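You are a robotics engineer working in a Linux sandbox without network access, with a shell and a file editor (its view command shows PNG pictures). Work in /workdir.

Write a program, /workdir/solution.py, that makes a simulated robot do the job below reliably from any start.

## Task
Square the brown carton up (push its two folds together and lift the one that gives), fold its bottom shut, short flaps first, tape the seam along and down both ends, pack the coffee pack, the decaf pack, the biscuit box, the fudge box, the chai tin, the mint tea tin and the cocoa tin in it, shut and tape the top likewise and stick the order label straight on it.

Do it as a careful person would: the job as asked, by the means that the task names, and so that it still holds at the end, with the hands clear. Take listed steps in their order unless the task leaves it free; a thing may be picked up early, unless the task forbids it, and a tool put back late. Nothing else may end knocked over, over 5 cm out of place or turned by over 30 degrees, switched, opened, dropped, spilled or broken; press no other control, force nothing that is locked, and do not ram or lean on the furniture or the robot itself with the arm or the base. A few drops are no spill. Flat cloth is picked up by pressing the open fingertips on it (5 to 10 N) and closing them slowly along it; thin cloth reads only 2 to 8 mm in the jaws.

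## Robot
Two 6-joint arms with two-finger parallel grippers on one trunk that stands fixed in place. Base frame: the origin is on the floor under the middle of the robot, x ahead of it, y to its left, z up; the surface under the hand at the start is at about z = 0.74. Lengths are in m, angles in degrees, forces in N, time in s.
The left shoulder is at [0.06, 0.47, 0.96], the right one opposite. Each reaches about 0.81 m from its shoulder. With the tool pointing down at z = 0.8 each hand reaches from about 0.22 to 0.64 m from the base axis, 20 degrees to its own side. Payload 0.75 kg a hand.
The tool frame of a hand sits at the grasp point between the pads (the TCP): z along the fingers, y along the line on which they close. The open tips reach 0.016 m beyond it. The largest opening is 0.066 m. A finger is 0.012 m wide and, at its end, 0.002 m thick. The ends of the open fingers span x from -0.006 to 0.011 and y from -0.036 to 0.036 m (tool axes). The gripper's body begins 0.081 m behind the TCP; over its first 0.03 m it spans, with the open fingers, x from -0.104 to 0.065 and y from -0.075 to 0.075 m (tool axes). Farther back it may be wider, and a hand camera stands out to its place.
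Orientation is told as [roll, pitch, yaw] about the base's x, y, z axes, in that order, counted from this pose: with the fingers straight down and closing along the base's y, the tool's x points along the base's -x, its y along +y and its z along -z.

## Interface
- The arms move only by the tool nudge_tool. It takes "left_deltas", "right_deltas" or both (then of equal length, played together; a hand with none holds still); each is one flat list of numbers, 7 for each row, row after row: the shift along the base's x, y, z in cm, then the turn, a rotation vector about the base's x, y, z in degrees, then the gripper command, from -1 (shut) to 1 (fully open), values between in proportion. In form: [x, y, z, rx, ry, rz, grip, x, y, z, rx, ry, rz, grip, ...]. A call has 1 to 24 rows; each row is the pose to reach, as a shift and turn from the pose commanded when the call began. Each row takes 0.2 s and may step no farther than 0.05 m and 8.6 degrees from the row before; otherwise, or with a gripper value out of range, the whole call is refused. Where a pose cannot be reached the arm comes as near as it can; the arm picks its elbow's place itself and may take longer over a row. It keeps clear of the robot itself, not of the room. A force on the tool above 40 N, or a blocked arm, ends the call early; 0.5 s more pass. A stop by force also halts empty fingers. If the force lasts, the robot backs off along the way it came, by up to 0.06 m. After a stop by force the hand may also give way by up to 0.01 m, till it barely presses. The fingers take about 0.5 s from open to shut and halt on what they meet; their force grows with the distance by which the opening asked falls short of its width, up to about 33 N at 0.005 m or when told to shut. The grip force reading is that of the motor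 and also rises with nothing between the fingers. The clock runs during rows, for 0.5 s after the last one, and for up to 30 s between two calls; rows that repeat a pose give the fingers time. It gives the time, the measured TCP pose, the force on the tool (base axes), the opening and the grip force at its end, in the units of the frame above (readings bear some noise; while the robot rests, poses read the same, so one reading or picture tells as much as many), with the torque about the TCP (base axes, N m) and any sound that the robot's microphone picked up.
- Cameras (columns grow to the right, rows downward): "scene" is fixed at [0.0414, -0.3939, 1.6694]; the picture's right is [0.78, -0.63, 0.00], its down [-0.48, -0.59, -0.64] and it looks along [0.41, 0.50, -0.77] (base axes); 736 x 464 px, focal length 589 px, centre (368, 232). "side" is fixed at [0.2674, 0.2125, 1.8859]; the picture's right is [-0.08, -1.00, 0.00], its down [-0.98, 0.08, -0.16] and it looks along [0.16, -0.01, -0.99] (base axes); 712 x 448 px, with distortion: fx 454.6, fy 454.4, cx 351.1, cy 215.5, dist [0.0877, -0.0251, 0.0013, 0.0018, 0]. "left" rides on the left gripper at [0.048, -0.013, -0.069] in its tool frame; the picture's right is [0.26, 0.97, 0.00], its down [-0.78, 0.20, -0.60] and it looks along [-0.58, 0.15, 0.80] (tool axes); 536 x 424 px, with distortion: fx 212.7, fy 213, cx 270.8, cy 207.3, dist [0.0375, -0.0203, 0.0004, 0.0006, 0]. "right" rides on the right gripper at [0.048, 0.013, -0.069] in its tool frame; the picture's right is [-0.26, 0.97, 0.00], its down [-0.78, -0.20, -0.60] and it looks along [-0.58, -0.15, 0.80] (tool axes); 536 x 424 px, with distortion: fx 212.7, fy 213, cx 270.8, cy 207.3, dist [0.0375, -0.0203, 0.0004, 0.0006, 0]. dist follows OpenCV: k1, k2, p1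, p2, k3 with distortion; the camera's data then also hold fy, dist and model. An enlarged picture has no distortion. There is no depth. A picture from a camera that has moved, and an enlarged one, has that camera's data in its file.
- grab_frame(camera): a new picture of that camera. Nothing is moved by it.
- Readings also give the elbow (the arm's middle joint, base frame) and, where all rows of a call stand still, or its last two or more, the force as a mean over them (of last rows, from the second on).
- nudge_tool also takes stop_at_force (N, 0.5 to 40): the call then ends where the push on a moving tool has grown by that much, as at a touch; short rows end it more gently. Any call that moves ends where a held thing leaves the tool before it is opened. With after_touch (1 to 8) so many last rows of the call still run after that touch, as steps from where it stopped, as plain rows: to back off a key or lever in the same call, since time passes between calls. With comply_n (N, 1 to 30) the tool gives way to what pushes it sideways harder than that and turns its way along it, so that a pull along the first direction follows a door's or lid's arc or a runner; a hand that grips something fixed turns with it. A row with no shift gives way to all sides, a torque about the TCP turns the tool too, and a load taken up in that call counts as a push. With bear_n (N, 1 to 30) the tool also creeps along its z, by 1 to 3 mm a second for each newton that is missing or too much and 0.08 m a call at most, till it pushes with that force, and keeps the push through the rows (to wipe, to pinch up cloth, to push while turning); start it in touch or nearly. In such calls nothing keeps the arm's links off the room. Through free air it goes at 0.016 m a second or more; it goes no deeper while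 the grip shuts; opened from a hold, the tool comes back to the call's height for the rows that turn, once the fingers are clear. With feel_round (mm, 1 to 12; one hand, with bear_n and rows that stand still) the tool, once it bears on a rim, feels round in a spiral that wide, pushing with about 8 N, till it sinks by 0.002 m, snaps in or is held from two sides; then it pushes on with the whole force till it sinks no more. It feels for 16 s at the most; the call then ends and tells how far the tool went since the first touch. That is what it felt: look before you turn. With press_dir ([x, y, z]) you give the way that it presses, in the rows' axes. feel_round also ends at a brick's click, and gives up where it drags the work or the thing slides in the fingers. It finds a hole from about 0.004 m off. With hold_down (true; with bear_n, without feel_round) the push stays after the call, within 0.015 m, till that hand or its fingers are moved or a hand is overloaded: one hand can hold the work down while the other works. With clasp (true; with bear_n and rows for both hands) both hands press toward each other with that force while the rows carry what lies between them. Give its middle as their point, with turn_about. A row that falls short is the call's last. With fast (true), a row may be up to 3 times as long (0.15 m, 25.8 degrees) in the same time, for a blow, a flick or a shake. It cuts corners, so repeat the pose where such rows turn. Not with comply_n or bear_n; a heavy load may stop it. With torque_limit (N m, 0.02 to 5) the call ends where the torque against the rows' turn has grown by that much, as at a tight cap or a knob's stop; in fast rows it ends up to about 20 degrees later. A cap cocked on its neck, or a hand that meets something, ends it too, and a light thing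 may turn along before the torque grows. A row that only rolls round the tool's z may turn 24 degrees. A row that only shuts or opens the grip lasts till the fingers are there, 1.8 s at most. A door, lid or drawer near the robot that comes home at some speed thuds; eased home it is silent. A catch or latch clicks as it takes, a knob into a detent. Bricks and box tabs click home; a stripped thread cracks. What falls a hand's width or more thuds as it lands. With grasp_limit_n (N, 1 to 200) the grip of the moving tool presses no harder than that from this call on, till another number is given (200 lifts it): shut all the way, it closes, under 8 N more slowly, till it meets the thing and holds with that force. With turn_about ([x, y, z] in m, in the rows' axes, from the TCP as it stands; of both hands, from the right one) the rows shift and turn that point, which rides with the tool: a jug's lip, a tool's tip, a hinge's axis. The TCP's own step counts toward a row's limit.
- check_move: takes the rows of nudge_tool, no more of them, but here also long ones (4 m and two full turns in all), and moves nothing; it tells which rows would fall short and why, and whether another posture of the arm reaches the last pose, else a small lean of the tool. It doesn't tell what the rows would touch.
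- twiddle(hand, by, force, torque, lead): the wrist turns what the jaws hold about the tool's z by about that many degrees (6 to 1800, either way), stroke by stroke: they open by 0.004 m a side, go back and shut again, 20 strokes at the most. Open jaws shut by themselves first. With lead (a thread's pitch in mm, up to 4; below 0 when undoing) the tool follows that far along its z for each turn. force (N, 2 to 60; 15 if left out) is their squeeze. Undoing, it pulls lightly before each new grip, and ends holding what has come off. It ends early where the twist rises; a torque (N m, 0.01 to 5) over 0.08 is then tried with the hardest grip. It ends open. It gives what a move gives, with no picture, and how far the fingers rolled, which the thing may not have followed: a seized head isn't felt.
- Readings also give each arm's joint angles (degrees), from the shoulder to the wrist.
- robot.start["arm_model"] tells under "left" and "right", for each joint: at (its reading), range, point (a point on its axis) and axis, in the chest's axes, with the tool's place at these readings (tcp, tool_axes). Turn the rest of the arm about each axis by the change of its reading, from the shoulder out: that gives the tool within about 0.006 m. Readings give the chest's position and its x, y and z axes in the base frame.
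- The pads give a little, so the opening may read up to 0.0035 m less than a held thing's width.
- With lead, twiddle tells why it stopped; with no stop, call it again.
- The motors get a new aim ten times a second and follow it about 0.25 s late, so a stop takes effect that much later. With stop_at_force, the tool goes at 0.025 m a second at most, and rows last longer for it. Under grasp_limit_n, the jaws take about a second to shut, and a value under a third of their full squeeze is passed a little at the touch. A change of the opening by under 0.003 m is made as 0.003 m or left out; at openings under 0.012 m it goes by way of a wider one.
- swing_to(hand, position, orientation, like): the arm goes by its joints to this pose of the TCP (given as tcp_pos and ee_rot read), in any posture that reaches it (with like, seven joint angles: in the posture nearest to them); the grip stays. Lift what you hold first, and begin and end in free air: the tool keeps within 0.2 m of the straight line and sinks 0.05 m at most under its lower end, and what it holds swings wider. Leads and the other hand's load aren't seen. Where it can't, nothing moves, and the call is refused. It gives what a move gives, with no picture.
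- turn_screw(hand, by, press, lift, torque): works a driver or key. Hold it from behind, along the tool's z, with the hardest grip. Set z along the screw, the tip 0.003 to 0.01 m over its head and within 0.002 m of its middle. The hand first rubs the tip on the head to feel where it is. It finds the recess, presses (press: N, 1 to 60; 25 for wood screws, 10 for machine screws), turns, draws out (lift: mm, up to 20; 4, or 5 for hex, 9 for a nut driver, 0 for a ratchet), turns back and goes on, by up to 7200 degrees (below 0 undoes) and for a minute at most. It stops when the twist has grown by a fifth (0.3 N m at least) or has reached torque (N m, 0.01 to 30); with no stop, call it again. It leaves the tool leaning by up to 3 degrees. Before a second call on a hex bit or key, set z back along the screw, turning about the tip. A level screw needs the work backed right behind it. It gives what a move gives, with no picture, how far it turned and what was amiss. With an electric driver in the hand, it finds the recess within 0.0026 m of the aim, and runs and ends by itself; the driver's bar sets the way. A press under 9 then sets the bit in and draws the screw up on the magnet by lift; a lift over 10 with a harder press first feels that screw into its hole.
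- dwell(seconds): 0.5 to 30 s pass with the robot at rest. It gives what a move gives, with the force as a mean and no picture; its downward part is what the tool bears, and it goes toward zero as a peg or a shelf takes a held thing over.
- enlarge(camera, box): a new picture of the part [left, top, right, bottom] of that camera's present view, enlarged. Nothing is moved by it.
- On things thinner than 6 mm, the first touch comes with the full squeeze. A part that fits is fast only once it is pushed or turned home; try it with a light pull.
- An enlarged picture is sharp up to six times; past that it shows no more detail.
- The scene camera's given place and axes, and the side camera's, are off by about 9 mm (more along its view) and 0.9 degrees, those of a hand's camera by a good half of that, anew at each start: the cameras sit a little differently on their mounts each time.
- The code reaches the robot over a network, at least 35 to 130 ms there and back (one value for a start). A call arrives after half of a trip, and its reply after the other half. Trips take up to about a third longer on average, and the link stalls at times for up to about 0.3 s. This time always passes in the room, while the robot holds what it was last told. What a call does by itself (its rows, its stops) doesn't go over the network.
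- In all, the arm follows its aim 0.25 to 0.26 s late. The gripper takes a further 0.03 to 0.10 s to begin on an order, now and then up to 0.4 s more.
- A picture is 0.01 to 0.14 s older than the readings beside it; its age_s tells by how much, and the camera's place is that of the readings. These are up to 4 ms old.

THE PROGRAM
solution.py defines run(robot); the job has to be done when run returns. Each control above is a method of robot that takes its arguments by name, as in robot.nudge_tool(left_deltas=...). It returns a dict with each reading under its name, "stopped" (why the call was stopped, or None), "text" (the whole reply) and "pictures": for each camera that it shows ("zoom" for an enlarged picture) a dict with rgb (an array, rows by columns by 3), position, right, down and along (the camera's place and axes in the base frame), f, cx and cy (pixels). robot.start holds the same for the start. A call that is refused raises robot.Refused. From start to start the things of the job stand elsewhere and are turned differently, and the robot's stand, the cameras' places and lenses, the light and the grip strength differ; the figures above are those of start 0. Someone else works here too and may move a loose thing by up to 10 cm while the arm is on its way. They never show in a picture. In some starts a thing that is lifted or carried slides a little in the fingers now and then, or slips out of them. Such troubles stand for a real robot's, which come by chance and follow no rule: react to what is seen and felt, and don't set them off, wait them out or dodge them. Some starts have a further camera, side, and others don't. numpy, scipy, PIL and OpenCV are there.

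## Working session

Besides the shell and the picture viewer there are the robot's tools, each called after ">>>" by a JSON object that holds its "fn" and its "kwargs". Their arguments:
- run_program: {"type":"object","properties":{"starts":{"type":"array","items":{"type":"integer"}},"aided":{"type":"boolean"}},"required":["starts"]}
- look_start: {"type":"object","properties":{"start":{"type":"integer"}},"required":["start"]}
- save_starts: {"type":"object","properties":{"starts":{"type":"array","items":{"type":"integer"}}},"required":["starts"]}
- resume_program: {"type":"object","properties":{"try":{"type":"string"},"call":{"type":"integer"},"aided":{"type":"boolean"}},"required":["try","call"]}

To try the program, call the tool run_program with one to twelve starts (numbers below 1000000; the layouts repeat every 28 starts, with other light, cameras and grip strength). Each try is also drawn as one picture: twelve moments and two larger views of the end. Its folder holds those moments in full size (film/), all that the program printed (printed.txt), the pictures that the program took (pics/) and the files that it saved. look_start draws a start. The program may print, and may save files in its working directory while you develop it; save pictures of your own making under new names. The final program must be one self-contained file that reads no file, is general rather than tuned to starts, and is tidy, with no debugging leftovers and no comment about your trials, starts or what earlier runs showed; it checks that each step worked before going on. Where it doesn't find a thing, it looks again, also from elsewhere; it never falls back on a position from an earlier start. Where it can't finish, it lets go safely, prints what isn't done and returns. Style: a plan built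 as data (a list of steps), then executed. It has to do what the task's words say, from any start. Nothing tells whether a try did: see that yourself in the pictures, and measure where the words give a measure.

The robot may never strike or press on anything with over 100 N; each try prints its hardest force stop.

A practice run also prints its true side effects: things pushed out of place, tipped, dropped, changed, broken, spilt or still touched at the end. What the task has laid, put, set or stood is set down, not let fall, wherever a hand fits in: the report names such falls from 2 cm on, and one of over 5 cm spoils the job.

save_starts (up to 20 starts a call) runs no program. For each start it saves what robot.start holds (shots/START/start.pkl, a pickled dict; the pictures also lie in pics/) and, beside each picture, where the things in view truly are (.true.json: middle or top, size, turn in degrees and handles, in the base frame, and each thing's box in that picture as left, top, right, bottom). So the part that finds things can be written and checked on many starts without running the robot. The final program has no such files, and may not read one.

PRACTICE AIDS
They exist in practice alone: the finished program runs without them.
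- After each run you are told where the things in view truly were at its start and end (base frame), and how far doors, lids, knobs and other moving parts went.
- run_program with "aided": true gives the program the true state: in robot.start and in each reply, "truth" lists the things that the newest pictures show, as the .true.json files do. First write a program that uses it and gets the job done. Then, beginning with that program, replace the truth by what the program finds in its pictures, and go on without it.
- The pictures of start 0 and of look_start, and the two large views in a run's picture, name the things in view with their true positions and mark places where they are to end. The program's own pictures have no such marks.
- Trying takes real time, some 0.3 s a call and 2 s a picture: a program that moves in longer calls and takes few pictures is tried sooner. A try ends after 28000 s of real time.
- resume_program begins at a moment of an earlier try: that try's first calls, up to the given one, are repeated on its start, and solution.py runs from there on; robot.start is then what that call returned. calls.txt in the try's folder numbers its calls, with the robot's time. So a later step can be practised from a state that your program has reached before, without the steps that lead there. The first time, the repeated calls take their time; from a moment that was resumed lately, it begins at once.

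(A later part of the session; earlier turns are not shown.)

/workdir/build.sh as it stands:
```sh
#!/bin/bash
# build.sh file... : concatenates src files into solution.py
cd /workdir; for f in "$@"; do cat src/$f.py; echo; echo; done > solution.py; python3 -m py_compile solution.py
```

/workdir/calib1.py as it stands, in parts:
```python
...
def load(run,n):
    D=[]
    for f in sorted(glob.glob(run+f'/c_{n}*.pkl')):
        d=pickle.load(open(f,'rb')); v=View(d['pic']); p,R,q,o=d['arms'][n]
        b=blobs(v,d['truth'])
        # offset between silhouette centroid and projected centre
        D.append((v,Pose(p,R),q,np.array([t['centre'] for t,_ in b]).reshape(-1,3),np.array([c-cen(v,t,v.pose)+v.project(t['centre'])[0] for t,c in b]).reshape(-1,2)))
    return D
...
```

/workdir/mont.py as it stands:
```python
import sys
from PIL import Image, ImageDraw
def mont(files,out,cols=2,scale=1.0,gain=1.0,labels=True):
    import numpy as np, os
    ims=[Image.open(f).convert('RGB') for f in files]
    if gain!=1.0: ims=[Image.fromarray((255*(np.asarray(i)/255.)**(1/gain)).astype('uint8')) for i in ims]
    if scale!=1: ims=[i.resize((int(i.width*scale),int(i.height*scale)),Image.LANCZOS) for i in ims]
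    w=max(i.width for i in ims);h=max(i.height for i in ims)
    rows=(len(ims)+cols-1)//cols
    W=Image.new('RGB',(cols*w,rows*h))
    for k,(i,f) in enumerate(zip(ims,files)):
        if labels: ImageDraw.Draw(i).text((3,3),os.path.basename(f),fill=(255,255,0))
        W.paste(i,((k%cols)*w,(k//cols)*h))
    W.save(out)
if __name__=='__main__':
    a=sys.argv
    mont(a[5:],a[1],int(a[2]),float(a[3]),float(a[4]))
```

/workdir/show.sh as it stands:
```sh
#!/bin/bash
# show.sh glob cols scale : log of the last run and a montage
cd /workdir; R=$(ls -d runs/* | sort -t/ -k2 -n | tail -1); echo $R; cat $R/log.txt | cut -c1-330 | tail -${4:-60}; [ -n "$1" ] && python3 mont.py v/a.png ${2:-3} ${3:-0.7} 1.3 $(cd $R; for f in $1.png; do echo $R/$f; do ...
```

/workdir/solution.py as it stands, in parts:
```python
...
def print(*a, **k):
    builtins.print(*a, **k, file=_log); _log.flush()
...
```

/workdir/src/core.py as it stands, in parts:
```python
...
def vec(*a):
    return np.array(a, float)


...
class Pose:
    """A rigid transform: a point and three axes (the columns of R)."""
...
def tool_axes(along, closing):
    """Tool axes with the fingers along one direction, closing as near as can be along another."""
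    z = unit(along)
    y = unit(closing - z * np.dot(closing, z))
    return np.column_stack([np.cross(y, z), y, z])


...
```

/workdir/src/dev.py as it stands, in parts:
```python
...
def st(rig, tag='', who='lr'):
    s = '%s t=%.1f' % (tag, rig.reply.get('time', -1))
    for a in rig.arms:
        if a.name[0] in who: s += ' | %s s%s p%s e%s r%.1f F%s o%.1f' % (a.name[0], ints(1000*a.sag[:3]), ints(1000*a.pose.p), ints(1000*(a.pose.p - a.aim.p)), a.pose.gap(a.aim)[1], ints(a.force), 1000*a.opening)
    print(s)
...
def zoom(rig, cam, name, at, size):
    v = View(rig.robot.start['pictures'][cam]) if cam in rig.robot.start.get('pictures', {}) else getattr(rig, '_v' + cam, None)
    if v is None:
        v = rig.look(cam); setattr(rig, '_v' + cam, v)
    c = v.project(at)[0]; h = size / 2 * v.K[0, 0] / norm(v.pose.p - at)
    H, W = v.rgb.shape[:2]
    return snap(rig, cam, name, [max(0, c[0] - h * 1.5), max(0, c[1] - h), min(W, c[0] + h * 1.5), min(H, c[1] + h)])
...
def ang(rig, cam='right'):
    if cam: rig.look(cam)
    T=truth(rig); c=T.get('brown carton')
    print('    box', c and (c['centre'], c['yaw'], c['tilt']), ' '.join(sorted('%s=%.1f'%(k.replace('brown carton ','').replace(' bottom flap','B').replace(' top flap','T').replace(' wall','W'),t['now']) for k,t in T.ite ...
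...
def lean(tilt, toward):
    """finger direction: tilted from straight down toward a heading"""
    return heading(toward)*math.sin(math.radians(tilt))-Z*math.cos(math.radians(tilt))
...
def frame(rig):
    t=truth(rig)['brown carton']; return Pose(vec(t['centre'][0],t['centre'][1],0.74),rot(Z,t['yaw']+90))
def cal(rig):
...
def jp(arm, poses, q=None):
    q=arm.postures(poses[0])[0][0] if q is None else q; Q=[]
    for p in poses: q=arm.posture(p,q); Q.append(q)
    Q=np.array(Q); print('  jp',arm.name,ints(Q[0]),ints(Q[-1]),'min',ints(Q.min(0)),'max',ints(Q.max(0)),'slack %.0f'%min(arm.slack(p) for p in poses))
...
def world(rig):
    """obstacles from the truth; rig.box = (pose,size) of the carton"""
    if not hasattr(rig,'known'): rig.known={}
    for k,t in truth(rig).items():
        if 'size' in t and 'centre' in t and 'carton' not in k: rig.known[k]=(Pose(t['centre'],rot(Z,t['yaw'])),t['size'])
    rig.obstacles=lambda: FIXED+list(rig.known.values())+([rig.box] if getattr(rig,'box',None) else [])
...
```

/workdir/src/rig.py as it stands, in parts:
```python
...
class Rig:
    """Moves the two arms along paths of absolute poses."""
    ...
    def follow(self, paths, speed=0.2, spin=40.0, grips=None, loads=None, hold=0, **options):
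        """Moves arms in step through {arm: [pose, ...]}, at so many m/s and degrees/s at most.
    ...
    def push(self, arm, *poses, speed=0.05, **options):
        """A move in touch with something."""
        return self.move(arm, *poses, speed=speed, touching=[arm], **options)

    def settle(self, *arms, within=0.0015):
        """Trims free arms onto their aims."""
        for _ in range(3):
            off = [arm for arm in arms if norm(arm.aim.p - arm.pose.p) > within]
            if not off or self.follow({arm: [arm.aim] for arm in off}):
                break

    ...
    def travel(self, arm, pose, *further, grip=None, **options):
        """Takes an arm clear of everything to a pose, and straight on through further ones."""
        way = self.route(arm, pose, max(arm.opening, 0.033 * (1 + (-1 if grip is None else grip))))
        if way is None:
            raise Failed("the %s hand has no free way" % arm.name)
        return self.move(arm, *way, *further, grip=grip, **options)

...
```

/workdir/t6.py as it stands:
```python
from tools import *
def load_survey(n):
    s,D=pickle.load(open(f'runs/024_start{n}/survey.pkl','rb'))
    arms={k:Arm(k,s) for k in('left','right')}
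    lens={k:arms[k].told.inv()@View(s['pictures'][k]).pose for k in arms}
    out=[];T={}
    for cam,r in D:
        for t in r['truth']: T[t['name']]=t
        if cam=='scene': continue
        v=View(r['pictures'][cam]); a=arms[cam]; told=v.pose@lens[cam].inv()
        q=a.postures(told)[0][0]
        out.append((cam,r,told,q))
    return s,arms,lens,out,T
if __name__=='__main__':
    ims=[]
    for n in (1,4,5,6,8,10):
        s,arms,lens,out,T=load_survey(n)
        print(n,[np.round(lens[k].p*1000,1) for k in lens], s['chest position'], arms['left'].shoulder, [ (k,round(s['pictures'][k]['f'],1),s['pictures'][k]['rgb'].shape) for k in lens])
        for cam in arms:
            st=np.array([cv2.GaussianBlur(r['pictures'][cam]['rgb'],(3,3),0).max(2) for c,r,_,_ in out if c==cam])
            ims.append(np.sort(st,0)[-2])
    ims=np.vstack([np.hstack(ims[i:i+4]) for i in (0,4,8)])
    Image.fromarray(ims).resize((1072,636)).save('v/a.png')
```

>>> {"fn": "resume_program", "kwargs": {"try": "038_start6", "call": 37, "aided": true}}

```text
start 6: the program ran to its end; ended at 120 s after 31 calls; force stops 1, the hardest at 40 N; side effects: tp carton back is still touched; tp carton left is still touched; tp carton back top is still touched; picture: runs/040_start6/film.png
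truly, at the start (base frame, m): brown carton middle [0.5, -0.035, 0.742], turned -90.0 degrees; coffee pack middle [0.401, 0.21, 0.757], turned 21.0 degrees; brown carton inside top [0.455, -0.035, 0.828], turned -90.0 degrees; decaf pack middle [0.561, 0.382, 0.757], turned -132.0 degrees; biscuit box middle [0.56, 0.18, 0.755], turned -88.0 degrees; fudge box middle [0.663, 0.158, 0.754], turned 84.0 degrees; chai tin middle [0.681, 0.352, 0.758], turned -111.0 degrees; mint tea tin middle [0.443, 0.369, 0.758], turned 122.0 degrees; cocoa tin middle [0.357, 0.319, 0.758], turned 59.0 degrees; order label middle [0.745, -0.42, 0.815], turned -90.0 degrees; brown carton front bottom flap middle [0.406, -0.035, 0.742], turned to 0.0 degrees (shut 90.0, open 0.0); brown carton left bottom flap middle [0.41, 0.0, 0.749], turned to 0.0 degrees (shut 90.0, open 0.0); brown carton back bottom flap middle [0.406, -0.205, 0.752], turned to 0.0 degrees (shut 90.0, open 0.0); brown carton left wall middle [0.5, 0.0, 0.749], turned to 2.0 degrees (shut 90.0, open 0.0); brown carton back wall middle [0.5, -0.205, 0.752], turned to 178.0 degrees (shut 90.0, open 0.0); brown carton left top flap middle [0.59, 0.0, 0.749], turned to 0.0 degrees (shut 90.0, open 0.0)
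truly, at the end (base frame, m): brown carton middle [0.406, -0.018, 0.745], turned -102.0 degrees; coffee pack middle [0.401, 0.21, 0.757], turned 21.0 degrees; brown carton inside top [0.369, -0.01, 0.835], turned -102.0 degrees; decaf pack middle [0.561, 0.382, 0.757], turned -132.0 degrees; biscuit box middle [0.56, 0.18, 0.755], turned -88.0 degrees; fudge box middle [0.663, 0.158, 0.754], turned 84.0 degrees; chai tin middle [0.681, 0.352, 0.758], turned -111.0 degrees; mint tea tin middle [0.443, 0.369, 0.758], turned 122.0 degrees; cocoa tin middle [0.357, 0.319, 0.758], turned 59.0 degrees; order label middle [0.745, -0.42, 0.815], turned -90.0 degrees; brown carton left wall middle [0.433, 0.082, 0.83], turned to 77.4 degrees (shut 90.0, open 0.0); brown carton left top flap middle [0.521, 0.064, 0.824], turned to -0.0 degrees (shut 90.0, open 0.0); brown carton right top flap middle [0.472, -0.175, 0.823], turned to -0.1 degrees (shut 90.0, open 0.0); brown carton back top flap middle [0.502, -0.075, 0.907], turned to 1.6 degrees (shut 90.0, open 0.0); brown carton right wall middle [0.384, -0.156, 0.83], turned to 77.4 degrees (shut 90.0, open 0.0); brown carton left bottom flap middle [0.345, 0.1, 0.837], turned to 0.2 degrees (shut 90.0, open 0.0)
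truly, parts that move: brown carton front bottom flap turns from 90 (shut) to 0 (open) degrees: 0 at the start, 0 to 0 on the way, -0 at the end; brown carton left bottom flap turns from 90 (shut) to 0 (open) degrees: 0 at the start, 0 to 0.2 on the way, 0.2 at the end; brown carton back bottom flap turns from 90 (shut) to 0 (open) degrees: 0 at the start, 0 to 0 on the way, 0 at the end; brown carton left wall turns from 90 (shut) to 0 (open) degrees: 2 at the start, 2 to 100.9 on the way, 77.4 at the end; brown carton back wall turns from 90 (shut) to 0 (open) degrees: 178 at the start, 79.1 to 178 on the way, 105.6 at the end; brown carton left top flap turns from 90 (shut) to 0 (open) degrees: 0 at the start, 0 to 0 on the way, -0 at the end; brown carton right wall turns from 90 (shut) to 0 (open) degrees: 91.5 at the start, 54 to 100.9 on the way, 77.4 at the end; brown carton right bottom flap turns from 90 (shut) to 0 (open) degrees: -0 at the start, -0 to -0 on the way, 0 at the end
```

```bash
cd /workdir; ./show.sh 'a?' 2 0.8
```

```text
runs/040_start6
    B(462,-38,829) hd81.4 up(99,-15,0) phi89.9 res0.6 leftB=0 leftT=0 rightT=0
clasp t=86.6 | l s(7,10,-12) p(481,103,858) e(1,1,-1) r0.5 F(-4,5,2) o0.0 | r s(3,-6,-5) p(439,-179,859) e(2,-1,1) r0.5 F(-4,-6,2) o65.9
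0 gap -0.8
2 gap -0.8
4 gap -0.6
6 gap -2.1
8 gap -19.4
    B(413,-67,823) hd72.5 up(95,-30,0) phi69.9 res0.6 backT=0 leftB=0 rightT=0
clasp t=110.5 | l s(9,9,-11) p(444,58,853) e(-8,-11,0) r1.5 F(0,0,1) o0.0 | r s(1,-4,-9) p(365,-197,853) e(-1,5,0) r0.7 F(-2,-2,-4) o65.9
0 gap 0.1
2 gap -1.0
4 gap -0.2
6 gap -1.4
8 gap -2.1
  >> t=120.0 stopped in row 6 (right hand): the force on the tool passed its limit at 40 N (the readings are from after the stop); the commanded pose is now the measured one
STOP t=120.0 | l s(9,9,-11) p(447,86,886) e(0,0,0) r0.0 F(0,-1,0) o0.0 | r s(1,-4,-9) p(452,-180,919) e(0,0,0) r0.0 F(-3,0,2) o65.9
    box ([0.406, -0.018, 0.745], -102.0, 4) backT=1.6 leftB=0.2 leftT=-0.0 leftW=77.4 rightT=-0.1 rightW=77.4
```

```bash
cd /workdir; sed -n '/^SURVEY/,$p' runs/024_start4/solution.py | head -40; cat t13.py; sed -n 1,30p t15.py; python3 - <<'EOF'
import json,glob
for n in range(14):
    T={}
    for f in glob.glob(f'shots/{n}/pics/*.true.json'):
        d=json.load(open(f)); d=d if isinstance(d,list) else d.get('things',d)
        T.update({t['name']:t for t in d})
    print(n,' '.join('%s(%d,%d,%d)'%(k.split()[-1 if k in('brown carton','tape gun','order label') else 0][:4],1000*t['centre'][0],1000*t['centre'][1],t['yaw']) for k,t in sorted(T.items()) if 'size' in t and 'centre' in t))
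EOF
```

```text
SURVEY = [((0.36, 0.39, 0.91, -40, -5, 90), (0.51, -0.01, 0.95, 35, -30, 75)),
          ((0.46, 0.13, 1.11, -50, -30, 90), (0.47, -0.44, 0.92, 35, 5, 90)),
          ((0.40, 0.12, 0.94, 15, -30, 60), (0.30, -0.41, 0.94, 25, -20, 90)),
          ((0.43, 0.22, 0.90, -50, 20, 0), (0.49, -0.41, 0.91, 45, -10, 0)),
          ((0.44, 0.16, 0.90, 0, -10, -90), (0.45, -0.25, 1.00, 45, -25, -90)),
          ((0.30, 0.24, 0.92, -20, -30, -90), (0.33, -0.36, 1.03, 0, -15, 0)),
          ((0.36, 0.32, 0.90, -40, -20, -15), (0.45, -0.03, 0.92, 40, 5, 30)),
          ((0.36, 0.35, 1.03, 0, -10, 0), (0.35, -0.02, 0.99, 5, -25, 30))]
def attitude(x, y, z, rx, ry, rz):
    return Pose(vec(x, y, z), rot(X, rx) @ rot(Y, ry) @ rot(Z, rz) @ DOWN)
def run(robot):
    rig = Rig(robot); L, R = rig.arms; D=[]
    for k,pair in enumerate(SURVEY):
        rig.swing({a:attitude(*p) for a,p in zip(rig.arms,pair)},hold=1,speed=0.24,spin=42)
        for cam in ('left','right')+(('scene',) if k in (1,5) else ()):
            r=robot.grab_frame(camera=cam); D.append((cam,r))
    pickle.dump((robot.start,D),open('survey.pkl','wb'))
    print(rig.reply['time'])


from t6 import *
from t8 import true_place
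import time
def views_of(n):
    s,arms,lens,out,T=load_survey(n); V=[]
    for cam,r,told,q in out:
        arms[cam].joints=q; arms[cam].told=told; V.append(View(r['pictures'][cam],arms[cam]))
    for a in arms.values(): study_hand(a,[v for v in V if v.arm is a])
    return s,list(arms.values()),V,T
def lean(tilt,toward): return heading(toward)*math.sin(math.radians(tilt))-Z*math.cos(math.radians(tilt))
def work(a):
    return [Pose(vec(x,y*a.side,0.76),tool_axes(lean(t,-a.side*60),heading(c))) for x in(0.32,0.5) for y in(0.0,0.3) for t in (0,40) for c in (30,120) if a.slack(Pose(vec(x,y*a.side,0.76),tool_axes(lean(t,-a.side*60),heading(c))))>0]
if __name__=='__main__':
  for n in [int(a) for a in sys.argv[1:]] or (1,4,5,6,8,10):
    s,A,V,T=views_of(n); G=goods(); u,c=tape_gun(),flat_carton(); t0=time.time()
    r=calibrate(A,V,u,c,G); things=[t for t in G+[u,c] if t.pose]
    print('start',n,'%.0fs'%(time.time()-t0),len(r),'med %.2f p80 %.2f'%(np.median(abs(r)),np.percentile(abs(r),80)),' '.join('%s(%d,%d,%.1f)'%(t.name[:4],*(1000*(t.place-true_place(t.name,T))[:2]),wrap((t.place-true_place(t.name,T))[2],t.period)) for t in things))
    est=[(a.offsets.copy(),a.lens) for a in A]
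    for t in things: t.stand(*true_place(t.name,T))
    P=[t.pose for t in things]
    for reach,soft in ((9,3),(5,1.2),(3,.6)):
        tr=[(v,t,trace(v,t,reach)) for v in V for t in things]; tr=[t for t in tr if len(t[2])>2]
        r=adjust(A,V,[],lambda:np.concatenate([off_edge(*t) for t in tr]),soft)
    for a,(o,l) in zip(A,est):
        e=np.array([a.chain(a.postures(p)[0][0]-a.offsets+o)[2].p-p.p for p in work(a)])*1000
        print('   ',a.name[0],np.round(o,1),np.round(l.p*1000,1),'| true',np.round(a.offsets,1),np.round(a.lens.p*1000,1),'tips',np.round(tip_misses(next(v for v in V if v.arm is a)),1),'err',np.round(e.mean(0),1),np.round(abs(e-e.mean(0)).max(0),1))
from t13 import *
TC=pickle.load(open('truecal.pkl','rb'))
for n in (1,4,5,6,8,10):
    s,A,V,T=views_of(n); d={}
    for a in A:
        _,_,o,lp,lr,_,_=[t for t in TC if t[0]==n and t[1]==a.name][0]
        d[a.name]=dict(offsets=o,lp=lp,lr=lr,grey=a.grey,clear=a.clear,tips=a.tips)
    d['key']=s['pictures']['scene']['position']; pickle.dump(d,open(f'cal/{n}.pkl','wb'))
def finger(p, d, closing, off):
    R=tool_axes(d, closing); return Pose(np.array(p)-R@vec(0.0025,off,0.016),R)
L,R=A
for x in (0.29,0.31,0.33,0.36):
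  for y in (0.0,0.06,0.12):
    row=[]
    for fwd in (35,45):
      for side in (0,15,30):
        d=unit(vec(math.tan(math.radians(fwd)),-math.tan(math.radians(side))/math.cos(math.radians(fwd)),-1)); n=unit(np.cross(d,Y)); n*=np.sign(n[2])
        row.append('%4d/%4d'%(L.slack(finger((x,y,0.745),d,n,-0.034)),L.slack(finger((x,y,0.745),d,-n,0.034))))
    print(x,y,*row)
print(tool_axes(d,n))
0 bisc(618,315,-50) cart(450,115,-90) chai(518,513,-165) coco(457,405,-176) coff(340,400,113) deca(501,296,-92) fudg(638,139,56) mint(341,506,-32) labe(695,-270,-90)
1 bisc(499,283,96) cart(408,33,-78) chai(640,279,-71) coco(361,208,-166) coff(328,335,0) deca(347,465,122) fudg(666,375,103) mint(449,468,162) labe(730,-256,-62)
2 bisc(528,225,-124) cart(438,-18,-89) chai(314,175,170) coco(479,333,-6) coff(412,181,102) deca(637,222,70) fudg(630,378,-68) mint(360,369,5) labe(686,-296,-106)
3 bisc(516,173,-90) cart(382,-42,-93) chai(589,359,19) coco(508,296,43) coff(330,193,96) deca(420,185,114) fudg(572,2,-92) mint(331,407,-38) labe(700,-373,-84)
4 bisc(461,151,24) cart(400,-85,-90) chai(575,96,164) coco(618,211,14) coff(304,172,-114) deca(420,333,74) fudg(603,-41,-148) mint(500,245,106) labe(645,-470,-90)
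5 bisc(338,536,-69) cart(404,20,-68) chai(311,382,-159) coco(423,417,-43) coff(341,291,-17) deca(584,496,74) fudg(477,248,46) mint(620,116,-107) labe(686,-288,-70)
6 bisc(560,180,-88) cart(500,-35,-90) chai(681,352,-111) coco(357,319,59) coff(401,210,21) deca(561,382,-132) fudg(663,158,84) mint(443,369,122) labe(745,-420,-90)
7 bisc(638,468,-9) cart(432,75,-86) chai(315,531,121) coco(638,169,-173) coff(333,344,131) deca(618,335,42) fudg(505,384,35) mint(459,472,82) labe(725,-273,-116)
8 bisc(618,391,51) cart(364,62,-87) chai(338,448,178) coco(471,250,167) coff(424,532,76) deca(366,347,-56) fudg(477,355,113) mint(640,121,126) labe(641,-274,-75)
9 bisc(539,229,94) cart(413,19,-91) chai(347,406,-111) coco(562,368,-120) coff(328,225,-6) deca(419,219,-88) fudg(476,345,92) mint(659,369,-123) labe(730,-354,-76)
10 bisc(677,221,-89) cart(450,115,-90) chai(341,417,-91) coco(430,463,-116) coff(318,311,126) deca(425,330,-92) fudg(663,393,-169) mint(512,537,-115) labe(695,-270,-90)
11 bisc(667,-175,141) cart(450,-85,-90) chai(315,248,-9) coco(542,80,-92) coff(471,331,-152) deca(344,332,161) fudg(679,134,-100) mint(387,203,-152) labe(695,-470,-90)
12 bisc(572,379,175) cart(404,-45,-87) chai(292,344,-31) coco(501,178,166) coff(385,144,-180) deca(410,262,-63) fudg(581,43,75) mint(555,261,-97) labe(758,-345,-107)
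13 bisc(510,230,-88) cart(450,15,-90) chai(452,414,124) coco(323,325,-7) coff(340,230,-87) deca(425,230,-92) fudg(610,256,71) mint(642,112,-34) labe(695,-370,-90)
```

```bash
cd /workdir; for r in runs/0[012]*; do n=$(wc -l < $r/solution.py); l=$( [ -f $r/log.txt ] && wc -l < $r/log.txt ); echo -n "$(basename $r):$n:$l "; done; echo; for r in $(ls -d runs/0[012]* | sed -n '1,40p'); do f=$r/log.txt; [ -f $f ] || f=$r/printed.txt; echo "$(basename $r) $(grep -o -E '(rightW|leftW|right wall|left wall)[=:] ?-?[0-9.]+' $f | sed -E 's/.*[=:] ?//' | tr '\n' ' ' | cut -c1-150)"; done
```

```text
002_start1:: 003_start0:11: 004_start0:286: 005_start3:293:72 005_start4:293:72 006_start4:328:23 007_start4:335:10 008_start4:333:33 009_start4:332:21 010_start4:329:18 011_start4:332:15 012_start4:331:16 013_start4:334:19 014_start4:333:3 015_start4:347:26 016_start4:347:25 017_start4:350:17 018_start4:345:19 019_start2:341:1 019_start4:341:1 020_start4:369:21 021_start4:373:15 022_start4:373:20 023_start4:365:3 024_start1:388:1 024_start10:388:1 024_start4:388:1 024_start5:388:1 024_start6:388:1 024_start8:388:1 025_start10:736:16 026_start10:739:23 027_start10:742:30 028_start6:750:20 029_start6:755:28 
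002_start1 
003_start0 
004_start0 
005_start3 
005_start4 
006_start4 
007_start4 
008_start4 
009_start4 2 2 2 2 2 2 2 2 2 2 2 2 2 2 2 2 2 2 
010_start4 2 2 2 2 2 2 2 2 2 2 2 2 
011_start4 2 2 2 2 2 2 2 2 2 2 2 2 
012_start4 2 2 2 2 2 2 2 2 2 2 2 2 2 2 
013_start4 
014_start4 
015_start4 2.0 2.0 2.0 2.0 2.0 2.0 
016_start4 2.0 2.0 2.0 2.0 2.0 
017_start4 
018_start4 2.0 2.0 2.0 2.0 2.0 2.0 2.0 2.0 2.0 
019_start2 
019_start4 
020_start4 2.0 2.0 2.0 2.0 2.0 2.0 2.0 2.0 2.0 2.0 2.0 
021_start4 2.0 2.0 2.0 2.0 2.6 3.0 3.8 4.1 
022_start4 2.0 2.0 2.0 2.0 2.0 2.0 2.0 2.0 2.0 2.0 2.0 2.0 2.0 2.0 2.0 2.0 
023_start4 
024_start1 
024_start10 
024_start4 
024_start5 
024_start6 
024_start8 
025_start10 2.0 2.0 3.1 6.2 11.4 4.1 
026_start10 2.0 2.4 9.1 2.0 8.2 2.0 2.0 2.0 2.0 2.0 2.0 
027_start10 2.0 2.0 2.0 2.0 2.0 2.0 2.0 2.0 2.0 
028_start6 2.0 2.6 71.2 15.9 15.9 15.9 15.9 
029_start6 2.0 2.0 2.0 2.0 2.0 2.0 2.0 2.0 2.0 2.0 2.0 2.0 2.0 2.0 2.0 2.0 2.0 2.0 2.0 2.0 2.0 bash: runs/002_start1/solution.py: No such file or directory
grep: runs/002_start1/printed.txt: No such file or directory
```

```bash
cd /workdir; for r in 022_start4 025_start10 027_start10; do echo "== $r"; sed -n '/^def \(run\|experiment\)(robot)/,$p' runs/$r/solution.py | grep -v '^$' | tail -22 | cut -c1-230; cut -c1-200 runs/$r/log.txt | tail -14; done
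```

```text
== 022_start4
def run(robot):
    rig = Rig(robot); L, R = rig.arms; cal4(rig)
    P=tip(vec(0.36,-0.17,0.753),vec(0,0.2,-1),Y)
    rig.swing({R:P.shifted(0.03*Z),L:Pose(vec(0.3,0.2,0.9),DOWN)},grips={R:-1,L:1}); rig.settle(R)
    rig.push(R,P.shifted(-0.003*Z),P.shifted(vec(0.045,0.005,-0.003))); rig.move(R,R.aim.shifted(0.06*Z),grip=1); ang(rig); F=frame(rig)
    PL=F@finger(vec(-0.144,-0.02,0.004),lean(45,0),X,-0.034)
    PR=F@finger(vec(-0.038,-0.298,0.001),lean(50,70),heading(70),-0.034)
    rig.swing({L:PL.shifted(0.06*Z+0.01*X),R:PR.shifted(0.06*Z)}); st(rig)
    rig.follow({L:[PL],R:[PR.shifted(0.004*Z)]},speed=0.1); rig.settle(L,R); st(rig); snap(rig,'left','a0')
    rig.push(L,L.aim.shifted(0.018*F.R[:,0])); st(rig); ang(rig)
    rig.push(L,L.aim.shifted(vec(0.002,0.002,-0.018))); st(rig); snap(rig,'left','a1'); ang(rig,None)
    rig.push(R,PR,PR.shifted(0.016*F.R[:,1]+0.005*F.R[:,0])); st(rig); snap(rig,'right','a2'); ang(rig,None)
    B=[200,130,620,464]
    P0=R.aim
    for i,th in enumerate((5,10,15)):
        rig.push(R,P0.shifted(0.17*F.R@vec(0,1-math.cos(math.radians(th)),math.sin(math.radians(th))))); st(rig); snap(rig,'left',f'a{i+3}'); ang(rig)
    rig.push(R,P0); st(rig); ang(rig)
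    box None backB=0.0 backW=178.0 frontB=0.0 leftB=0.0 leftW=2.0 rightB=-0.0 rightW=2.0
 t=15.5 | l s(0,-2,1) p(341,-99,814) e(-1,2,1) r0.5 F(1,-7,0) o66.0 | r s(4,3,4) p(430,-378,834) e(0,0,0) r0.1 F(-5,0,2) o66.0
    box None backB=0.0 backW=178.0 frontB=0.0 leftB=0.0 leftW=2.0 rightB=-0.0 rightW=2.0
  >> t=17.9 stopped in row 8 (right hand): the force on the tool passed its limit at 44 N (the readings are from after the stop); the commanded pose is now the measured one
 t=17.9 | l s(0,-2,1) p(342,-99,814) e(0,0,0) r0.0 F(0,-3,0) o66.0 | r s(4,3,4) p(440,-376,802) e(0,0,0) r0.0 F(0,0,4) o66.0
    box None backB=0.0 backW=178.0 frontB=0.0 leftB=0.0 leftW=2.0 rightB=-0.0 rightW=2.0
 t=19.2 | l s(0,-2,1) p(342,-99,814) e(0,0,0) r0.0 F(0,-3,0) o66.0 | r s(4,3,4) p(440,-372,815) e(0,3,-2) r0.6 F(3,-1,-4) o66.0
    box None backB=0.0 backW=178.0 frontB=0.0 leftB=0.0 leftW=2.0 rightB=-0.0 rightW=2.0
 t=20.6 | l s(0,-2,1) p(342,-99,814) e(0,0,0) r0.0 F(1,-1,0) o66.0 | r s(4,3,4) p(441,-371,831) e(2,3,-1) r0.3 F(3,0,-4) o66.0
    box None backB=0.0 backW=178.0 frontB=0.0 leftB=0.0 leftW=2.0 rightB=-0.0 rightW=2.0
 t=22.1 | l s(0,-2,1) p(342,-99,813) e(0,0,0) r0.1 F(1,-2,0) o66.0 | r s(4,3,4) p(442,-368,847) e(3,2,1) r0.2 F(5,-1,-4) o66.0
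    box None backB=0.0 backW=178.0 frontB=0.0 leftB=0.0 leftW=2.0 rightB=-0.0 rightW=2.0
 t=24.1 | l s(0,-2,1) p(342,-98,813) e(0,0,0) r0.1 F(0,-2,0) o66.0 | r s(4,3,4) p(441,-372,805) e(2,3,3) r0.3 F(-5,1,4) o66.0
    box None backB=0.0 backW=178.0 frontB=0.0 leftB=0.0 leftW=2.0 rightB=-0.0 rightW=2.0
== 025_start10
def run(robot):
    rig = Rig(robot); L, R = rig.arms; cal(rig); rig.shot=robot.start
    F=frame(rig); yaw=math.degrees(math.atan2(F.R[1,0],F.R[0,0]))
    d=F.R@lean(45,0); up=F.R@unit(vec(1,0,1))
    pin=lambda x,z: finger(F@vec(-0.137+x,-0.025,z),d,up,-0.034)
    hook=lambda y,z: finger(F@vec(-0.04,-0.29+y,z),lean(50,70+yaw),heading(70+yaw),-0.034)
    print(L.slack(pin(0,0.006)),R.slack(hook(-0.01,0)))
    rig.swing({L:pin(-0.015,0.06),R:hook(-0.015,0.06)})
    rig.follow({L:[pin(-0.012,0.0075)],R:[hook(-0.012,0.006)]},speed=0.1); rig.settle(L,R); st(rig,'pre')
    rig.push(L,pin(0.006,0.0075),speed=0.03); st(rig,'in','l')
    rig.push(L,pin(0.014,-0.012),speed=0.03); st(rig,'pin','l')
    hz(rig,'left','a0',F@vec(-0.137,-0.025,0.005),50); ang(rig,'scene')
    rig.push(R,hook(-0.009,0.001),hook(0.008,0.001),speed=0.03); st(rig,'hook'); ang(rig,'scene')
    for k,z in enumerate((0.012,0.024,0.04)):
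        rig.push(R,hook(0.008+z*z/0.34,z),speed=0.03); st(rig,'lift'); ang(rig,'scene')
    hz(rig,'left','a1',F@vec(-0.137,-0.025,0.005),90)
    zoom(rig,'scene','a2',F@vec(-0.05,-0.1,0.02),0.3)
    rig.push(R,hook(0.008,0.001),speed=0.03); st(rig,'down'); ang(rig,'scene')
    zoom(rig,'scene','a3',F@vec(-0.05,-0.1,0.02),0.3)
in t=9.0 | l s(0,-4,3) p(332,88,782) e(0,0,0) r0.3 F(-2,4,3) o66.0
pin t=10.3 | l s(0,-4,3) p(339,79,781) e(-1,-9,17) r2.2 F(-9,10,27) o64.0
    box ([0.459, 0.106, 0.742], -90.0, 0) backB=0.0 backW=178.0 frontB=-0.0 leftB=-0.0 leftW=2.0 rightB=-0.0
  >> t=12.2 stopped in row 4 (right hand): the force on the tool passed its limit at 44 N (the readings are from after the stop); the commanded pose is now the measured one
hook t=12.2 | l s(0,-4,3) p(340,79,781) e(0,0,0) r0.0 F(-1,0,5) o65.6 | r s(2,0,-5) p(419,-175,779) e(0,0,0) r0.0 F(1,0,2) o66.0
    box ([0.46, 0.105, 0.742], -90.0, 0) backB=0.0 backW=178.0 frontB=-0.0 leftB=-0.0 leftW=2.0 rightB=-0.0
lift t=13.6 | l s(0,-4,3) p(343,80,782) e(3,2,0) r0.6 F(0,1,3) o65.6 | r s(2,0,-5) p(423,-169,781) e(7,-11,-7) r1.4 F(-2,-5,-1) o66.0
    box ([0.462, 0.108, 0.742], -90.0, 0) backB=0.0 backW=176.9 frontB=-0.0 leftB=-0.0 leftW=3.1 rightB=-0.0
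lift t=15.0 | l s(0,-4,3) p(343,81,782) e(3,2,0) r0.4 F(-1,1,1) o65.6 | r s(2,0,-5) p(421,-168,789) e(5,-10,-11) r1.4 F(5,-1,-7) o66.0
    box ([0.462, 0.108, 0.742], -90.0, 0) backB=0.0 backW=173.8 frontB=-0.0 leftB=-0.0 leftW=6.2 rightB=-0.0
lift t=16.2 | l s(0,-4,3) p(343,81,782) e(3,2,0) r0.5 F(0,1,2) o65.6 | r s(2,0,-5) p(419,-163,803) e(3,-9,-13) r1.7 F(2,-3,-6) o66.0
    box ([0.462, 0.109, 0.742], -90.0, 0) backB=0.0 backW=168.6 frontB=-0.0 leftB=-0.0 leftW=11.4 rightB=0.0
down t=18.8 | l s(0,-4,3) p(343,81,782) e(3,3,0) r0.6 F(0,0,1) o65.6 | r s(2,0,-5) p(420,-162,779) e(4,-3,1) r0.6 F(-13,-13,22) o65.2
    box ([0.462, 0.11, 0.742], -90.0, 0) backB=0.0 backW=175.9 frontB=-0.0 leftB=-0.0 leftW=4.1 rightB=0.0
== 027_start10
    d=F.R@lean(49,0); up=F.R@unit(vec(1,0,1))
    pin=lambda x,z,y=-0.03: finger(F@vec(-0.137+x,y,z),d,up,-0.002)
    hook=lambda y,z: finger(F@vec(-0.035,-0.29+y,z),lean(50,70+yaw),heading(70+yaw),-0.034)
    def arc(a,r=0.16,out=0.006):
        c,s=math.cos(math.radians(a)),math.sin(math.radians(a))
        return hook(0.17-r*c-out*s,0.0035+r*s-out*c)
    print([int(R.slack(arc(a))) for a in range(10,140,15)])
    rig.swing({L:pin(-0.015,0.06),R:hook(-0.015,0.06)},grips={L:-1})
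    rig.follow({L:[pin(-0.012,0.010)],R:[hook(-0.012,0.004)]},speed=0.1); rig.settle(L,R); st(rig,'pre')
    rig.push(L,pin(0.002,0.010),pin(0.010,0.0025),pin(0.011,-0.002),speed=0.02); st(rig,'pin','l'); ang(rig,'scene')
    hz(rig,'left','a0',F@vec(-0.13,-0.03,0.005),30)
    rig.push(R,hook(0.008,0.0045),speed=0.03); st(rig,'hook'); ang(rig,'scene')
    rig.push(R,arc(12),speed=0.03); st(rig,'lift'); ang(rig,'scene')
    hz(rig,'left','a1',F@vec(-0.13,-0.03,0.005),30)
    rig.push(R,*[arc(a) for a in (20,30,40)],speed=0.06); st(rig,'40'); ang(rig,'scene')
    rig.push(R,*[arc(a,0.15) for a in (50,60,70,80,90)],speed=0.06); st(rig,'90'); ang(rig,'scene')
    zoom(rig,'scene','a2',F@vec(-0.05,-0.0,0.08),0.4)
    rig.push(R,*[arc(a,0.15) for a in (80,70,60,50)],speed=0.08); st(rig,'50'); ang(rig,'scene')
    rig.push(R,*[arc(a,0.15) for a in (60,70,80,90,100,110,120)],speed=0.08); st(rig,'120'); ang(rig,'scene')
    rig.push(R,*[arc(a,0.15) for a in (110,100,90,80,70)],speed=0.08); st(rig,'70'); ang(rig,'scene')
    zoom(rig,'scene','a3',F@vec(-0.05,-0.0,0.08),0.4)
    robot.dwell(seconds=3); ang(rig,'scene')
    box ([0.45, 0.115, 0.742], -90.0, 0) backB=0.0 backT=0.0 backW=178.0 frontB=0.0 leftB=0.0 leftW=2.0
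  >> t=23.0 the left wrist leant on something, up to 10 N
90 t=23.0 | l s(0,0,0) p(303,83,773) e(0,-2,0) r0.2 F(0,2,4) o0.0 | r s(0,0,0) p(424,-3,935) e(3,-1,5) r1.4 F(-5,-5,1) o66.0
    box ([0.45, 0.115, 0.742], -90.0, 0) backB=0.0 backT=0.0 backW=178.0 frontB=0.0 leftB=0.0 leftW=2.0
  >> t=25.5 the left wrist leant on something, up to 10 N
50 t=25.5 | l s(0,0,0) p(303,83,773) e(0,-2,0) r0.2 F(-1,3,4) o0.0 | r s(0,0,0) p(422,-99,894) e(1,-1,3) r1.0 F(4,3,-2) o66.0
    box ([0.45, 0.115, 0.742], -90.0, 0) backB=0.0 backT=0.0 backW=178.0 frontB=0.0 leftB=0.0 leftW=2.0
  >> t=28.9 the left wrist leant on something, up to 10 N
120 t=28.9 | l s(0,0,0) p(303,83,773) e(0,-2,0) r0.2 F(-1,2,4) o0.0 | r s(0,0,0) p(423,72,914) e(2,-1,2) r1.5 F(-6,-6,1) o66.0
    box ([0.45, 0.115, 0.742], -90.0, 0) backB=0.0 backW=178.0 frontB=0.0 frontT=0.0 leftB=0.0 leftW=2.0
  >> t=31.5 the left wrist leant on something, up to 11 N
70 t=31.5 | l s(0,0,0) p(303,83,773) e(0,-2,0) r0.2 F(-1,2,4) o0.0 | r s(0,0,0) p(423,-53,921) e(2,0,2) r1.2 F(6,6,-3) o66.0
    box ([0.45, 0.115, 0.742], -90.0, 0) backB=0.0 backT=0.0 backW=178.0 frontB=0.0 leftB=0.0 leftW=2.0
    box ([0.45, 0.115, 0.742], -90.0, 0) backB=0.0 backT=0.0 backW=178.0 frontB=0.0 leftB=0.0 leftW=2.0
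```

```bash
cd /workdir; for r in 010_start4 012_start4 015_start4 018_start4 020_start4; do echo "== $r"; sed -n '/^def \(run\|experiment\)(robot)/,$p' runs/$r/solution.py | grep -v '^$' | tail -13 | cut -c1-210; cut -c1-175 runs/$r/log.txt | grep -v box | tail -6; done
```

```text
== 010_start4
    rig = Rig(robot); L, R = rig.arms; cal4(rig)
    cx, yl, yr, yh = 0.4, 0.035, -0.375, -0.205
    def P(y,z,tilt,closing):
        d=vec(0,math.sin(math.radians(tilt)),-math.cos(math.radians(tilt)))
        return Pose(vec(cx,y,z)-0.016*d,tool_axes(d,closing))
    PL=P(yl+0.012,0.741,-15,Y); PR=P(yr-0.012,0.741,15,Y)
    rig.swing({L:PL.shifted(0.1*Z),R:PR.shifted(0.12*Z)},grips={R:-1,L:-1})
    rig.follow({L:[PL.shifted(0.01*Z)],R:[PR.shifted(0.01*Z)]}); st(rig)
    rig.follow({L:[PL.shifted(-0.005*Z)],R:[PR.shifted(-0.005*Z)]},speed=0.05); st(rig)
    rig.follow({L:[L.aim.shifted(-0.012*Y)],R:[R.aim.shifted(0.012*Y)]},speed=0.05); st(rig)
    B=[200,130,620,464]
    for i,f in enumerate((8,14,20,25,30,30)):
        rig.follow({L:[L.aim],R:[R.aim]},hold=11,bear_n=f,clasp=True); st(rig); snap(rig,'scene',f'a{i}',B); parts(rig)
  >> t=18.0 stopped in row 3 (left hand): the force on the tool passed its limit at 40 N (the readings are from after the stop); the commanded pose is now the measured one
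 t=18.0 | l p(414,39,753) e(0,0,0) r0.0 F(3,-3,4) o0.0 | r p(402,-384,757) e(0,0,0) r0.0 F(2,-2,-1) o0.0
  >> t=21.3 stopped in row 12 (right hand): the arm was blocked (hand on something outside); the commanded pose is now the measured one
 t=21.3 | l p(466,42,753) e(0,0,0) r0.0 F(5,-4,3) o0.0 | r p(412,-379,757) e(0,0,0) r0.0 F(3,-1,0) o0.0
  >> t=24.5 left hand out of reach, approached as far as the arm can: row 11 (row 11: joint 2 at its end (1 is at the shoulder); short by 0.0 m and 0.0 degrees)
 t=24.5 | l p(517,46,754) e(0,0,0) r0.0 F(0,22,7) o0.0 | r p(426,-368,757) e(0,0,0) r0.0 F(-13,-25,12) o0.0
== 012_start4
    def P(y,z,tilt,closing):
        d=vec(0,math.sin(math.radians(tilt)),-math.cos(math.radians(tilt)))
        return Pose(vec(cx,y,z)-0.016*d,tool_axes(d,closing))
    PL=P(yl+0.006,0.741,-35,Y); PR=P(yr-0.012,0.741,20,Y)
    rig.swing({L:PL.shifted(0.1*Z),R:PR.shifted(0.12*Z)},grips={R:-1,L:-1})
    rig.follow({L:[PL.shifted(0.01*Z)],R:[PR.shifted(0.01*Z)]}); st(rig)
    rig.follow({L:[PL.shifted(-0.007*Z)],R:[PR.shifted(-0.004*Z)]},speed=0.05); st(rig)
    rig.follow({R:[R.aim.shifted(0.034*Y)]},speed=0.05); st(rig); parts(rig,'right')
    B=[200,130,620,464]
    rig.move(R,R.aim.shifted(0.015*Z),speed=0.05); st(rig); snap(rig,'scene','a2',B); parts(rig)
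    for i in range(5):
        rig.follow({L:[L.aim.shifted(vec(-0.001,-0.003,0))],R:[R.aim.shifted(vec(-0.001,0.004,0.004))]},speed=0.05); st(rig); snap(rig,'scene',f'a{i+3}',B); parts(rig)
    snap(rig,'left','a8'); snap(rig,'right','a9')
 t=7.9 | l p(393,55,751) e(-2,5,3) r0.9 F(-7,10,10) o0.0 | r p(389,-372,763) e(-6,-13,-4) r2.2 F(-2,-6,-5) o0.0
 t=9.1 | l p(394,55,750) e(0,8,3) r1.4 F(-8,13,13) o0.0 | r p(391,-372,767) e(-3,-17,-4) r2.3 F(0,-9,-5) o0.0
 t=10.5 | l p(395,55,751) e(2,11,4) r1.6 F(-7,14,12) o0.0 | r p(393,-372,772) e(0,-21,-3) r2.5 F(3,-11,-6) o0.0
 t=11.7 | l p(397,55,751) e(5,14,3) r1.9 F(-10,19,16) o0.0 | r p(393,-372,775) e(1,-25,-4) r2.8 F(3,-14,-5) o0.0
 t=13.0 | l p(398,55,750) e(7,17,3) r2.2 F(-10,21,17) o0.0 | r p(393,-372,780) e(2,-29,-3) r3.0 F(0,-18,-4) o0.0
 t=14.2 | l p(400,54,750) e(10,19,3) r2.3 F(-10,22,19) o0.0 | r p(393,-371,784) e(3,-33,-3) r3.2 F(1,-18,-5) o0.0
== 015_start4
    PL=tip(vec(0.254,-0.10,0.7445),dl,X)
    dr=vec(0,math.sin(math.radians(18)),-math.cos(math.radians(18)))
    PR=tip(vec(0.395,-0.387,0.741),dr,Y)
    rig.swing({L:PL.shifted(0.1*Z),R:PR.shifted(0.12*Z)},grips={R:-1,L:-1})
    rig.follow({L:[PL.shifted(0.01*Z)],R:[PR.shifted(0.01*Z)]}); st(rig)
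    settle(rig,L,PL); st(rig); hz(rig,'left','a0',L.pose@vec(0,0,0.016),60)
    PL=PL.shifted(0.016*X); rig.move(L,L.aim.shifted(0.016*X),speed=0.03); st(rig); settle(rig,L,PL); st(rig); hz(rig,'left','a1',L.pose@vec(0,0,0.016),60)
    rig.follow({L:[L.aim.shifted(-0.012*Z)],R:[PR.shifted(-0.004*Z)]},speed=0.05); st(rig); hz(rig,'left','a2',L.pose@vec(0,0,0.016),60); ang(rig,None)
    rig.follow({R:[R.aim.shifted(0.026*Y)]},speed=0.05); st(rig); ang(rig)
    B=[200,130,620,464]
    P0=R.aim
    for i,th in enumerate((10,20,30)):
        rig.move(R,P0.shifted(0.17*vec(0,1-math.cos(math.radians(th)),math.sin(math.radians(th)))),speed=0.05); st(rig); snap(rig,'scene',f'a{i+3}',B); ang(rig)
  >> t=15.7 left hand out of reach, approached as far as the arm can: row 2 (row 2: the arm would meet the robot's body; short by 0.004 m and 0.0 degrees)
 t=15.7 | l p(258,-93,816) e(0,0,0) r0.0 F(-2,8,2) o0.0 | r p(394,-394,792) e(0,0,0) r0.0 F(0,0,3) o0.0
 t=17.3 | l p(258,-93,816) e(0,0,0) r0.1 F(-2,6,2) o0.0 | r p(391,-367,790) e(-3,0,-1) r0.3 F(-2,-1,3) o0.0
 t=18.7 | l p(258,-93,816) e(0,0,0) r0.1 F(-1,5,2) o0.0 | r p(387,-365,810) e(-6,0,-11) r1.3 F(0,0,-5) o0.0
 t=20.4 | l p(258,-93,816) e(0,0,0) r0.1 F(-1,5,2) o0.0 | r p(388,-357,839) e(-6,0,-11) r1.4 F(-1,0,-6) o0.0
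 t=22.1 | l p(258,-93,816) e(0,0,0) r0.1 F(-2,4,2) o0.0 | r p(389,-346,865) e(-4,-2,-12) r1.5 F(0,0,-4) o0.0
== 018_start4
    PL=tip(vec(0.250,-0.10,0.7455),dl,Y)
    dr=vec(0,math.sin(math.radians(18)),-math.cos(math.radians(18)))
    PR=tip(vec(0.395,-0.387,0.741),dr,Y)
    rig.swing({L:PL.shifted(0.1*Z),R:PR.shifted(0.12*Z)},grips={R:-1,L:-1})
    rig.follow({L:[PL.shifted(0.01*Z)],R:[PR.shifted(0.01*Z)]}); st(rig)
    settle(rig,L,PL); st(rig); hz(rig,'left','a0',L.pose@vec(0,0,0.016),60)
    PL=PL.shifted(0.016*X); rig.move(L,L.aim.shifted(0.016*X),speed=0.03); st(rig); settle(rig,L,PL); st(rig); hz(rig,'left','a1',L.pose@vec(0,0,0.016),60)
    rig.follow({L:[L.aim.shifted(-0.012*Z)],R:[PR.shifted(-0.004*Z)]},speed=0.05); st(rig); hz(rig,'left','a2',L.pose@vec(0,0,0.016),60); ang(rig,None)
    rig.follow({R:[R.aim.shifted(0.026*Y)]},speed=0.05); st(rig); ang(rig)
    B=[200,130,620,464]
    P0=R.aim
    for i,th in enumerate((10,20,30)):
        rig.move(R,P0.shifted(0.17*vec(0,1-math.cos(math.radians(th)),math.sin(math.radians(th)))),speed=0.05); st(rig); snap(rig,'scene',f'a{i+3}',B); ang(rig)
 t=14.2 | l p(265,-96,753) e(-2,-2,4) r0.3 F(-4,7,7) o0.0 | r p(391,-393,755) e(-4,-1,3) r0.7 F(-12,-4,21) o0.0
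  >> t=15.9 stopped in row 3 (right hand): the force on the tool passed its limit at 48 N (the readings are from after the stop); the commanded pose is now the measured one
 t=15.9 | l p(264,-96,753) e(0,0,0) r0.0 F(0,1,1) o0.0 | r p(393,-392,757) e(0,0,0) r0.0 F(2,-1,2) o0.0
 t=17.3 | l p(264,-96,753) e(0,0,0) r0.0 F(-1,1,0) o0.0 | r p(390,-392,780) e(-3,-3,-6) r1.1 F(3,0,-5) o0.0
 t=19.0 | l p(264,-96,753) e(0,0,0) r0.0 F(0,1,0) o0.0 | r p(387,-385,807) e(-6,-3,-8) r1.5 F(0,-1,-5) o0.0
 t=20.7 | l p(264,-96,753) e(0,0,0) r0.0 F(-1,0,0) o0.0 | r p(387,-372,832) e(-6,-3,-10) r1.6 F(-1,0,-5) o0.0
== 020_start4
    dl=vec(math.tan(math.radians(4)),-math.tan(math.radians(22)),-1)
    PL=F@tip(vec(-0.146,-0.015,0.007),dl,Y)
    dr=vec(0,math.sin(math.radians(18)),-math.cos(math.radians(18)))
    PR=F@tip(vec(0,-0.302,0.003),dr,Y)
    rig.swing({L:PL.shifted(0.06*Z),R:PR.shifted(0.06*Z)}); st(rig)
    rig.follow({L:[PL],R:[PR]},speed=0.1); st(rig); rig.settle(L,R); st(rig); hz(rig,'left','a0',L.pose@vec(0,0,0.016),60)
    rig.push(L,L.aim.shifted(0.012*F.R[:,0])); st(rig); hz(rig,'left','a1',L.pose@vec(0,0,0.016),60); ang(rig,None)
    rig.push(L,L.aim.shifted(-0.012*Z)); st(rig); hz(rig,'left','a2',L.pose@vec(0,0,0.016),60); ang(rig,None)
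    rig.push(R,R.aim.shifted(0.02*F.R[:,1])); st(rig); ang(rig)
    B=[200,130,620,464]
    P0=R.aim
    for i,th in enumerate((10,20,30)):
        rig.push(R,P0.shifted(0.17*F.R@vec(0,1-math.cos(math.radians(th)),math.sin(math.radians(th))))); st(rig); snap(rig,'scene',f'a{i+3}',B); ang(rig)
 t=17.0 | l s(1,-5,6) p(285,-89,763) e(1,1,1) r0.2 F(-3,9,2) o0.0 | r s(7,0,-4) p(424,-385,758) e(0,0,-1) r0.1 F(-4,0,2) o0.0
 t=18.7 | l s(1,-5,6) p(287,-95,761) e(3,-5,11) r1.0 F(-2,5,8) o0.0 | r s(7,0,-4) p(424,-385,758) e(0,-1,-1) r0.2 F(-4,-1,2) o0.0
 t=20.1 | l s(1,-5,6) p(287,-95,760) e(3,-5,11) r1.2 F(-3,5,10) o0.0 | r s(7,0,-4) p(427,-379,758) e(3,-14,0) r1.6 F(-2,-6,5) o0.0
 t=21.5 | l s(1,-5,6) p(286,-94,754) e(2,-4,4) r0.9 F(1,-2,2) o0.0 | r s(7,0,-4) p(425,-365,785) e(1,-3,-3) r0.4 F(0,0,-5) o0.0
 t=23.2 | l s(1,-5,6) p(286,-94,753) e(2,-4,4) r0.8 F(1,-2,3) o0.0 | r s(7,0,-4) p(424,-357,812) e(1,-2,-4) r0.5 F(-1,0,-5) o0.0
 t=24.9 | l s(1,-5,6) p(286,-93,753) e(2,-4,3) r0.8 F(0,-1,5) o0.0 | r s(7,0,-4) p(425,-344,840) e(2,-2,-3) r0.7 F(-1,0,-5) o0.0
```

```bash
cd /workdir; cp src/exp.py src/exp_stand.py; cat > src/exp.py <<'EOF'
def experiment(robot):
    rig = Rig(robot); L, R = rig.arms; cal(rig); rig.shot=robot.start; world(rig)
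    F=frame(rig); rig.box=(F@Pose(vec(0,-0.085,0.007)),(0.275,0.41,0.014))
    def side(s,y,z,le):
        Rm=tool_axes(lean(le,-90*s),-s*X)
        return F@Pose(vec(0,y,z)-Rm@vec(0.0085,0,0.016),Rm)
    A=lambda y,z: side(1,0.12+y,z,15)
    C=lambda y,z: side(-1,-0.29-y,z,-3)
    print(np.round(A(0,0).R[:,0],2),np.round(C(0,0).R[:,0],2)); jp(L,[A(0,0)]); jp(R,[C(0,0)])
    rig.travel(L,A(0.008,0.05),A(0.008,0.004)); rig.travel(R,C(0.01,0.05),C(0.01,0.006)); rig.settle(L,R); st(rig,'pre')
    rig.push(L,A(0.008,0.0),load=-4*Z); st(rig,'fence')
    Yf=F.R[:,1]
    rig.push(R,C(-0.008,0.006),speed=0.03); st(rig,'touch'); ang(rig,'scene')
    for k,P in enumerate((10,17,24)):
        rig.follow({L:[L.aim],R:[C(-0.008,0.006)]},loads={L:-P*Yf-4*Z,R:P*Yf},touching=rig.arms); st(rig,'P%d'%P); ang(rig,'scene')
        rig.push(R,C(-0.010,0.026),load=P*Yf,speed=0.03); st(rig,'lift'); ang(rig,'scene'); zoom(rig,'scene','a%d'%k,F@vec(0,-0.1,0.02),0.4)
        rig.push(R,C(-0.008,0.006),load=P*Yf,speed=0.03)
EOF
./build.sh core see calib rig dev exp
```

```text
(no output)
```

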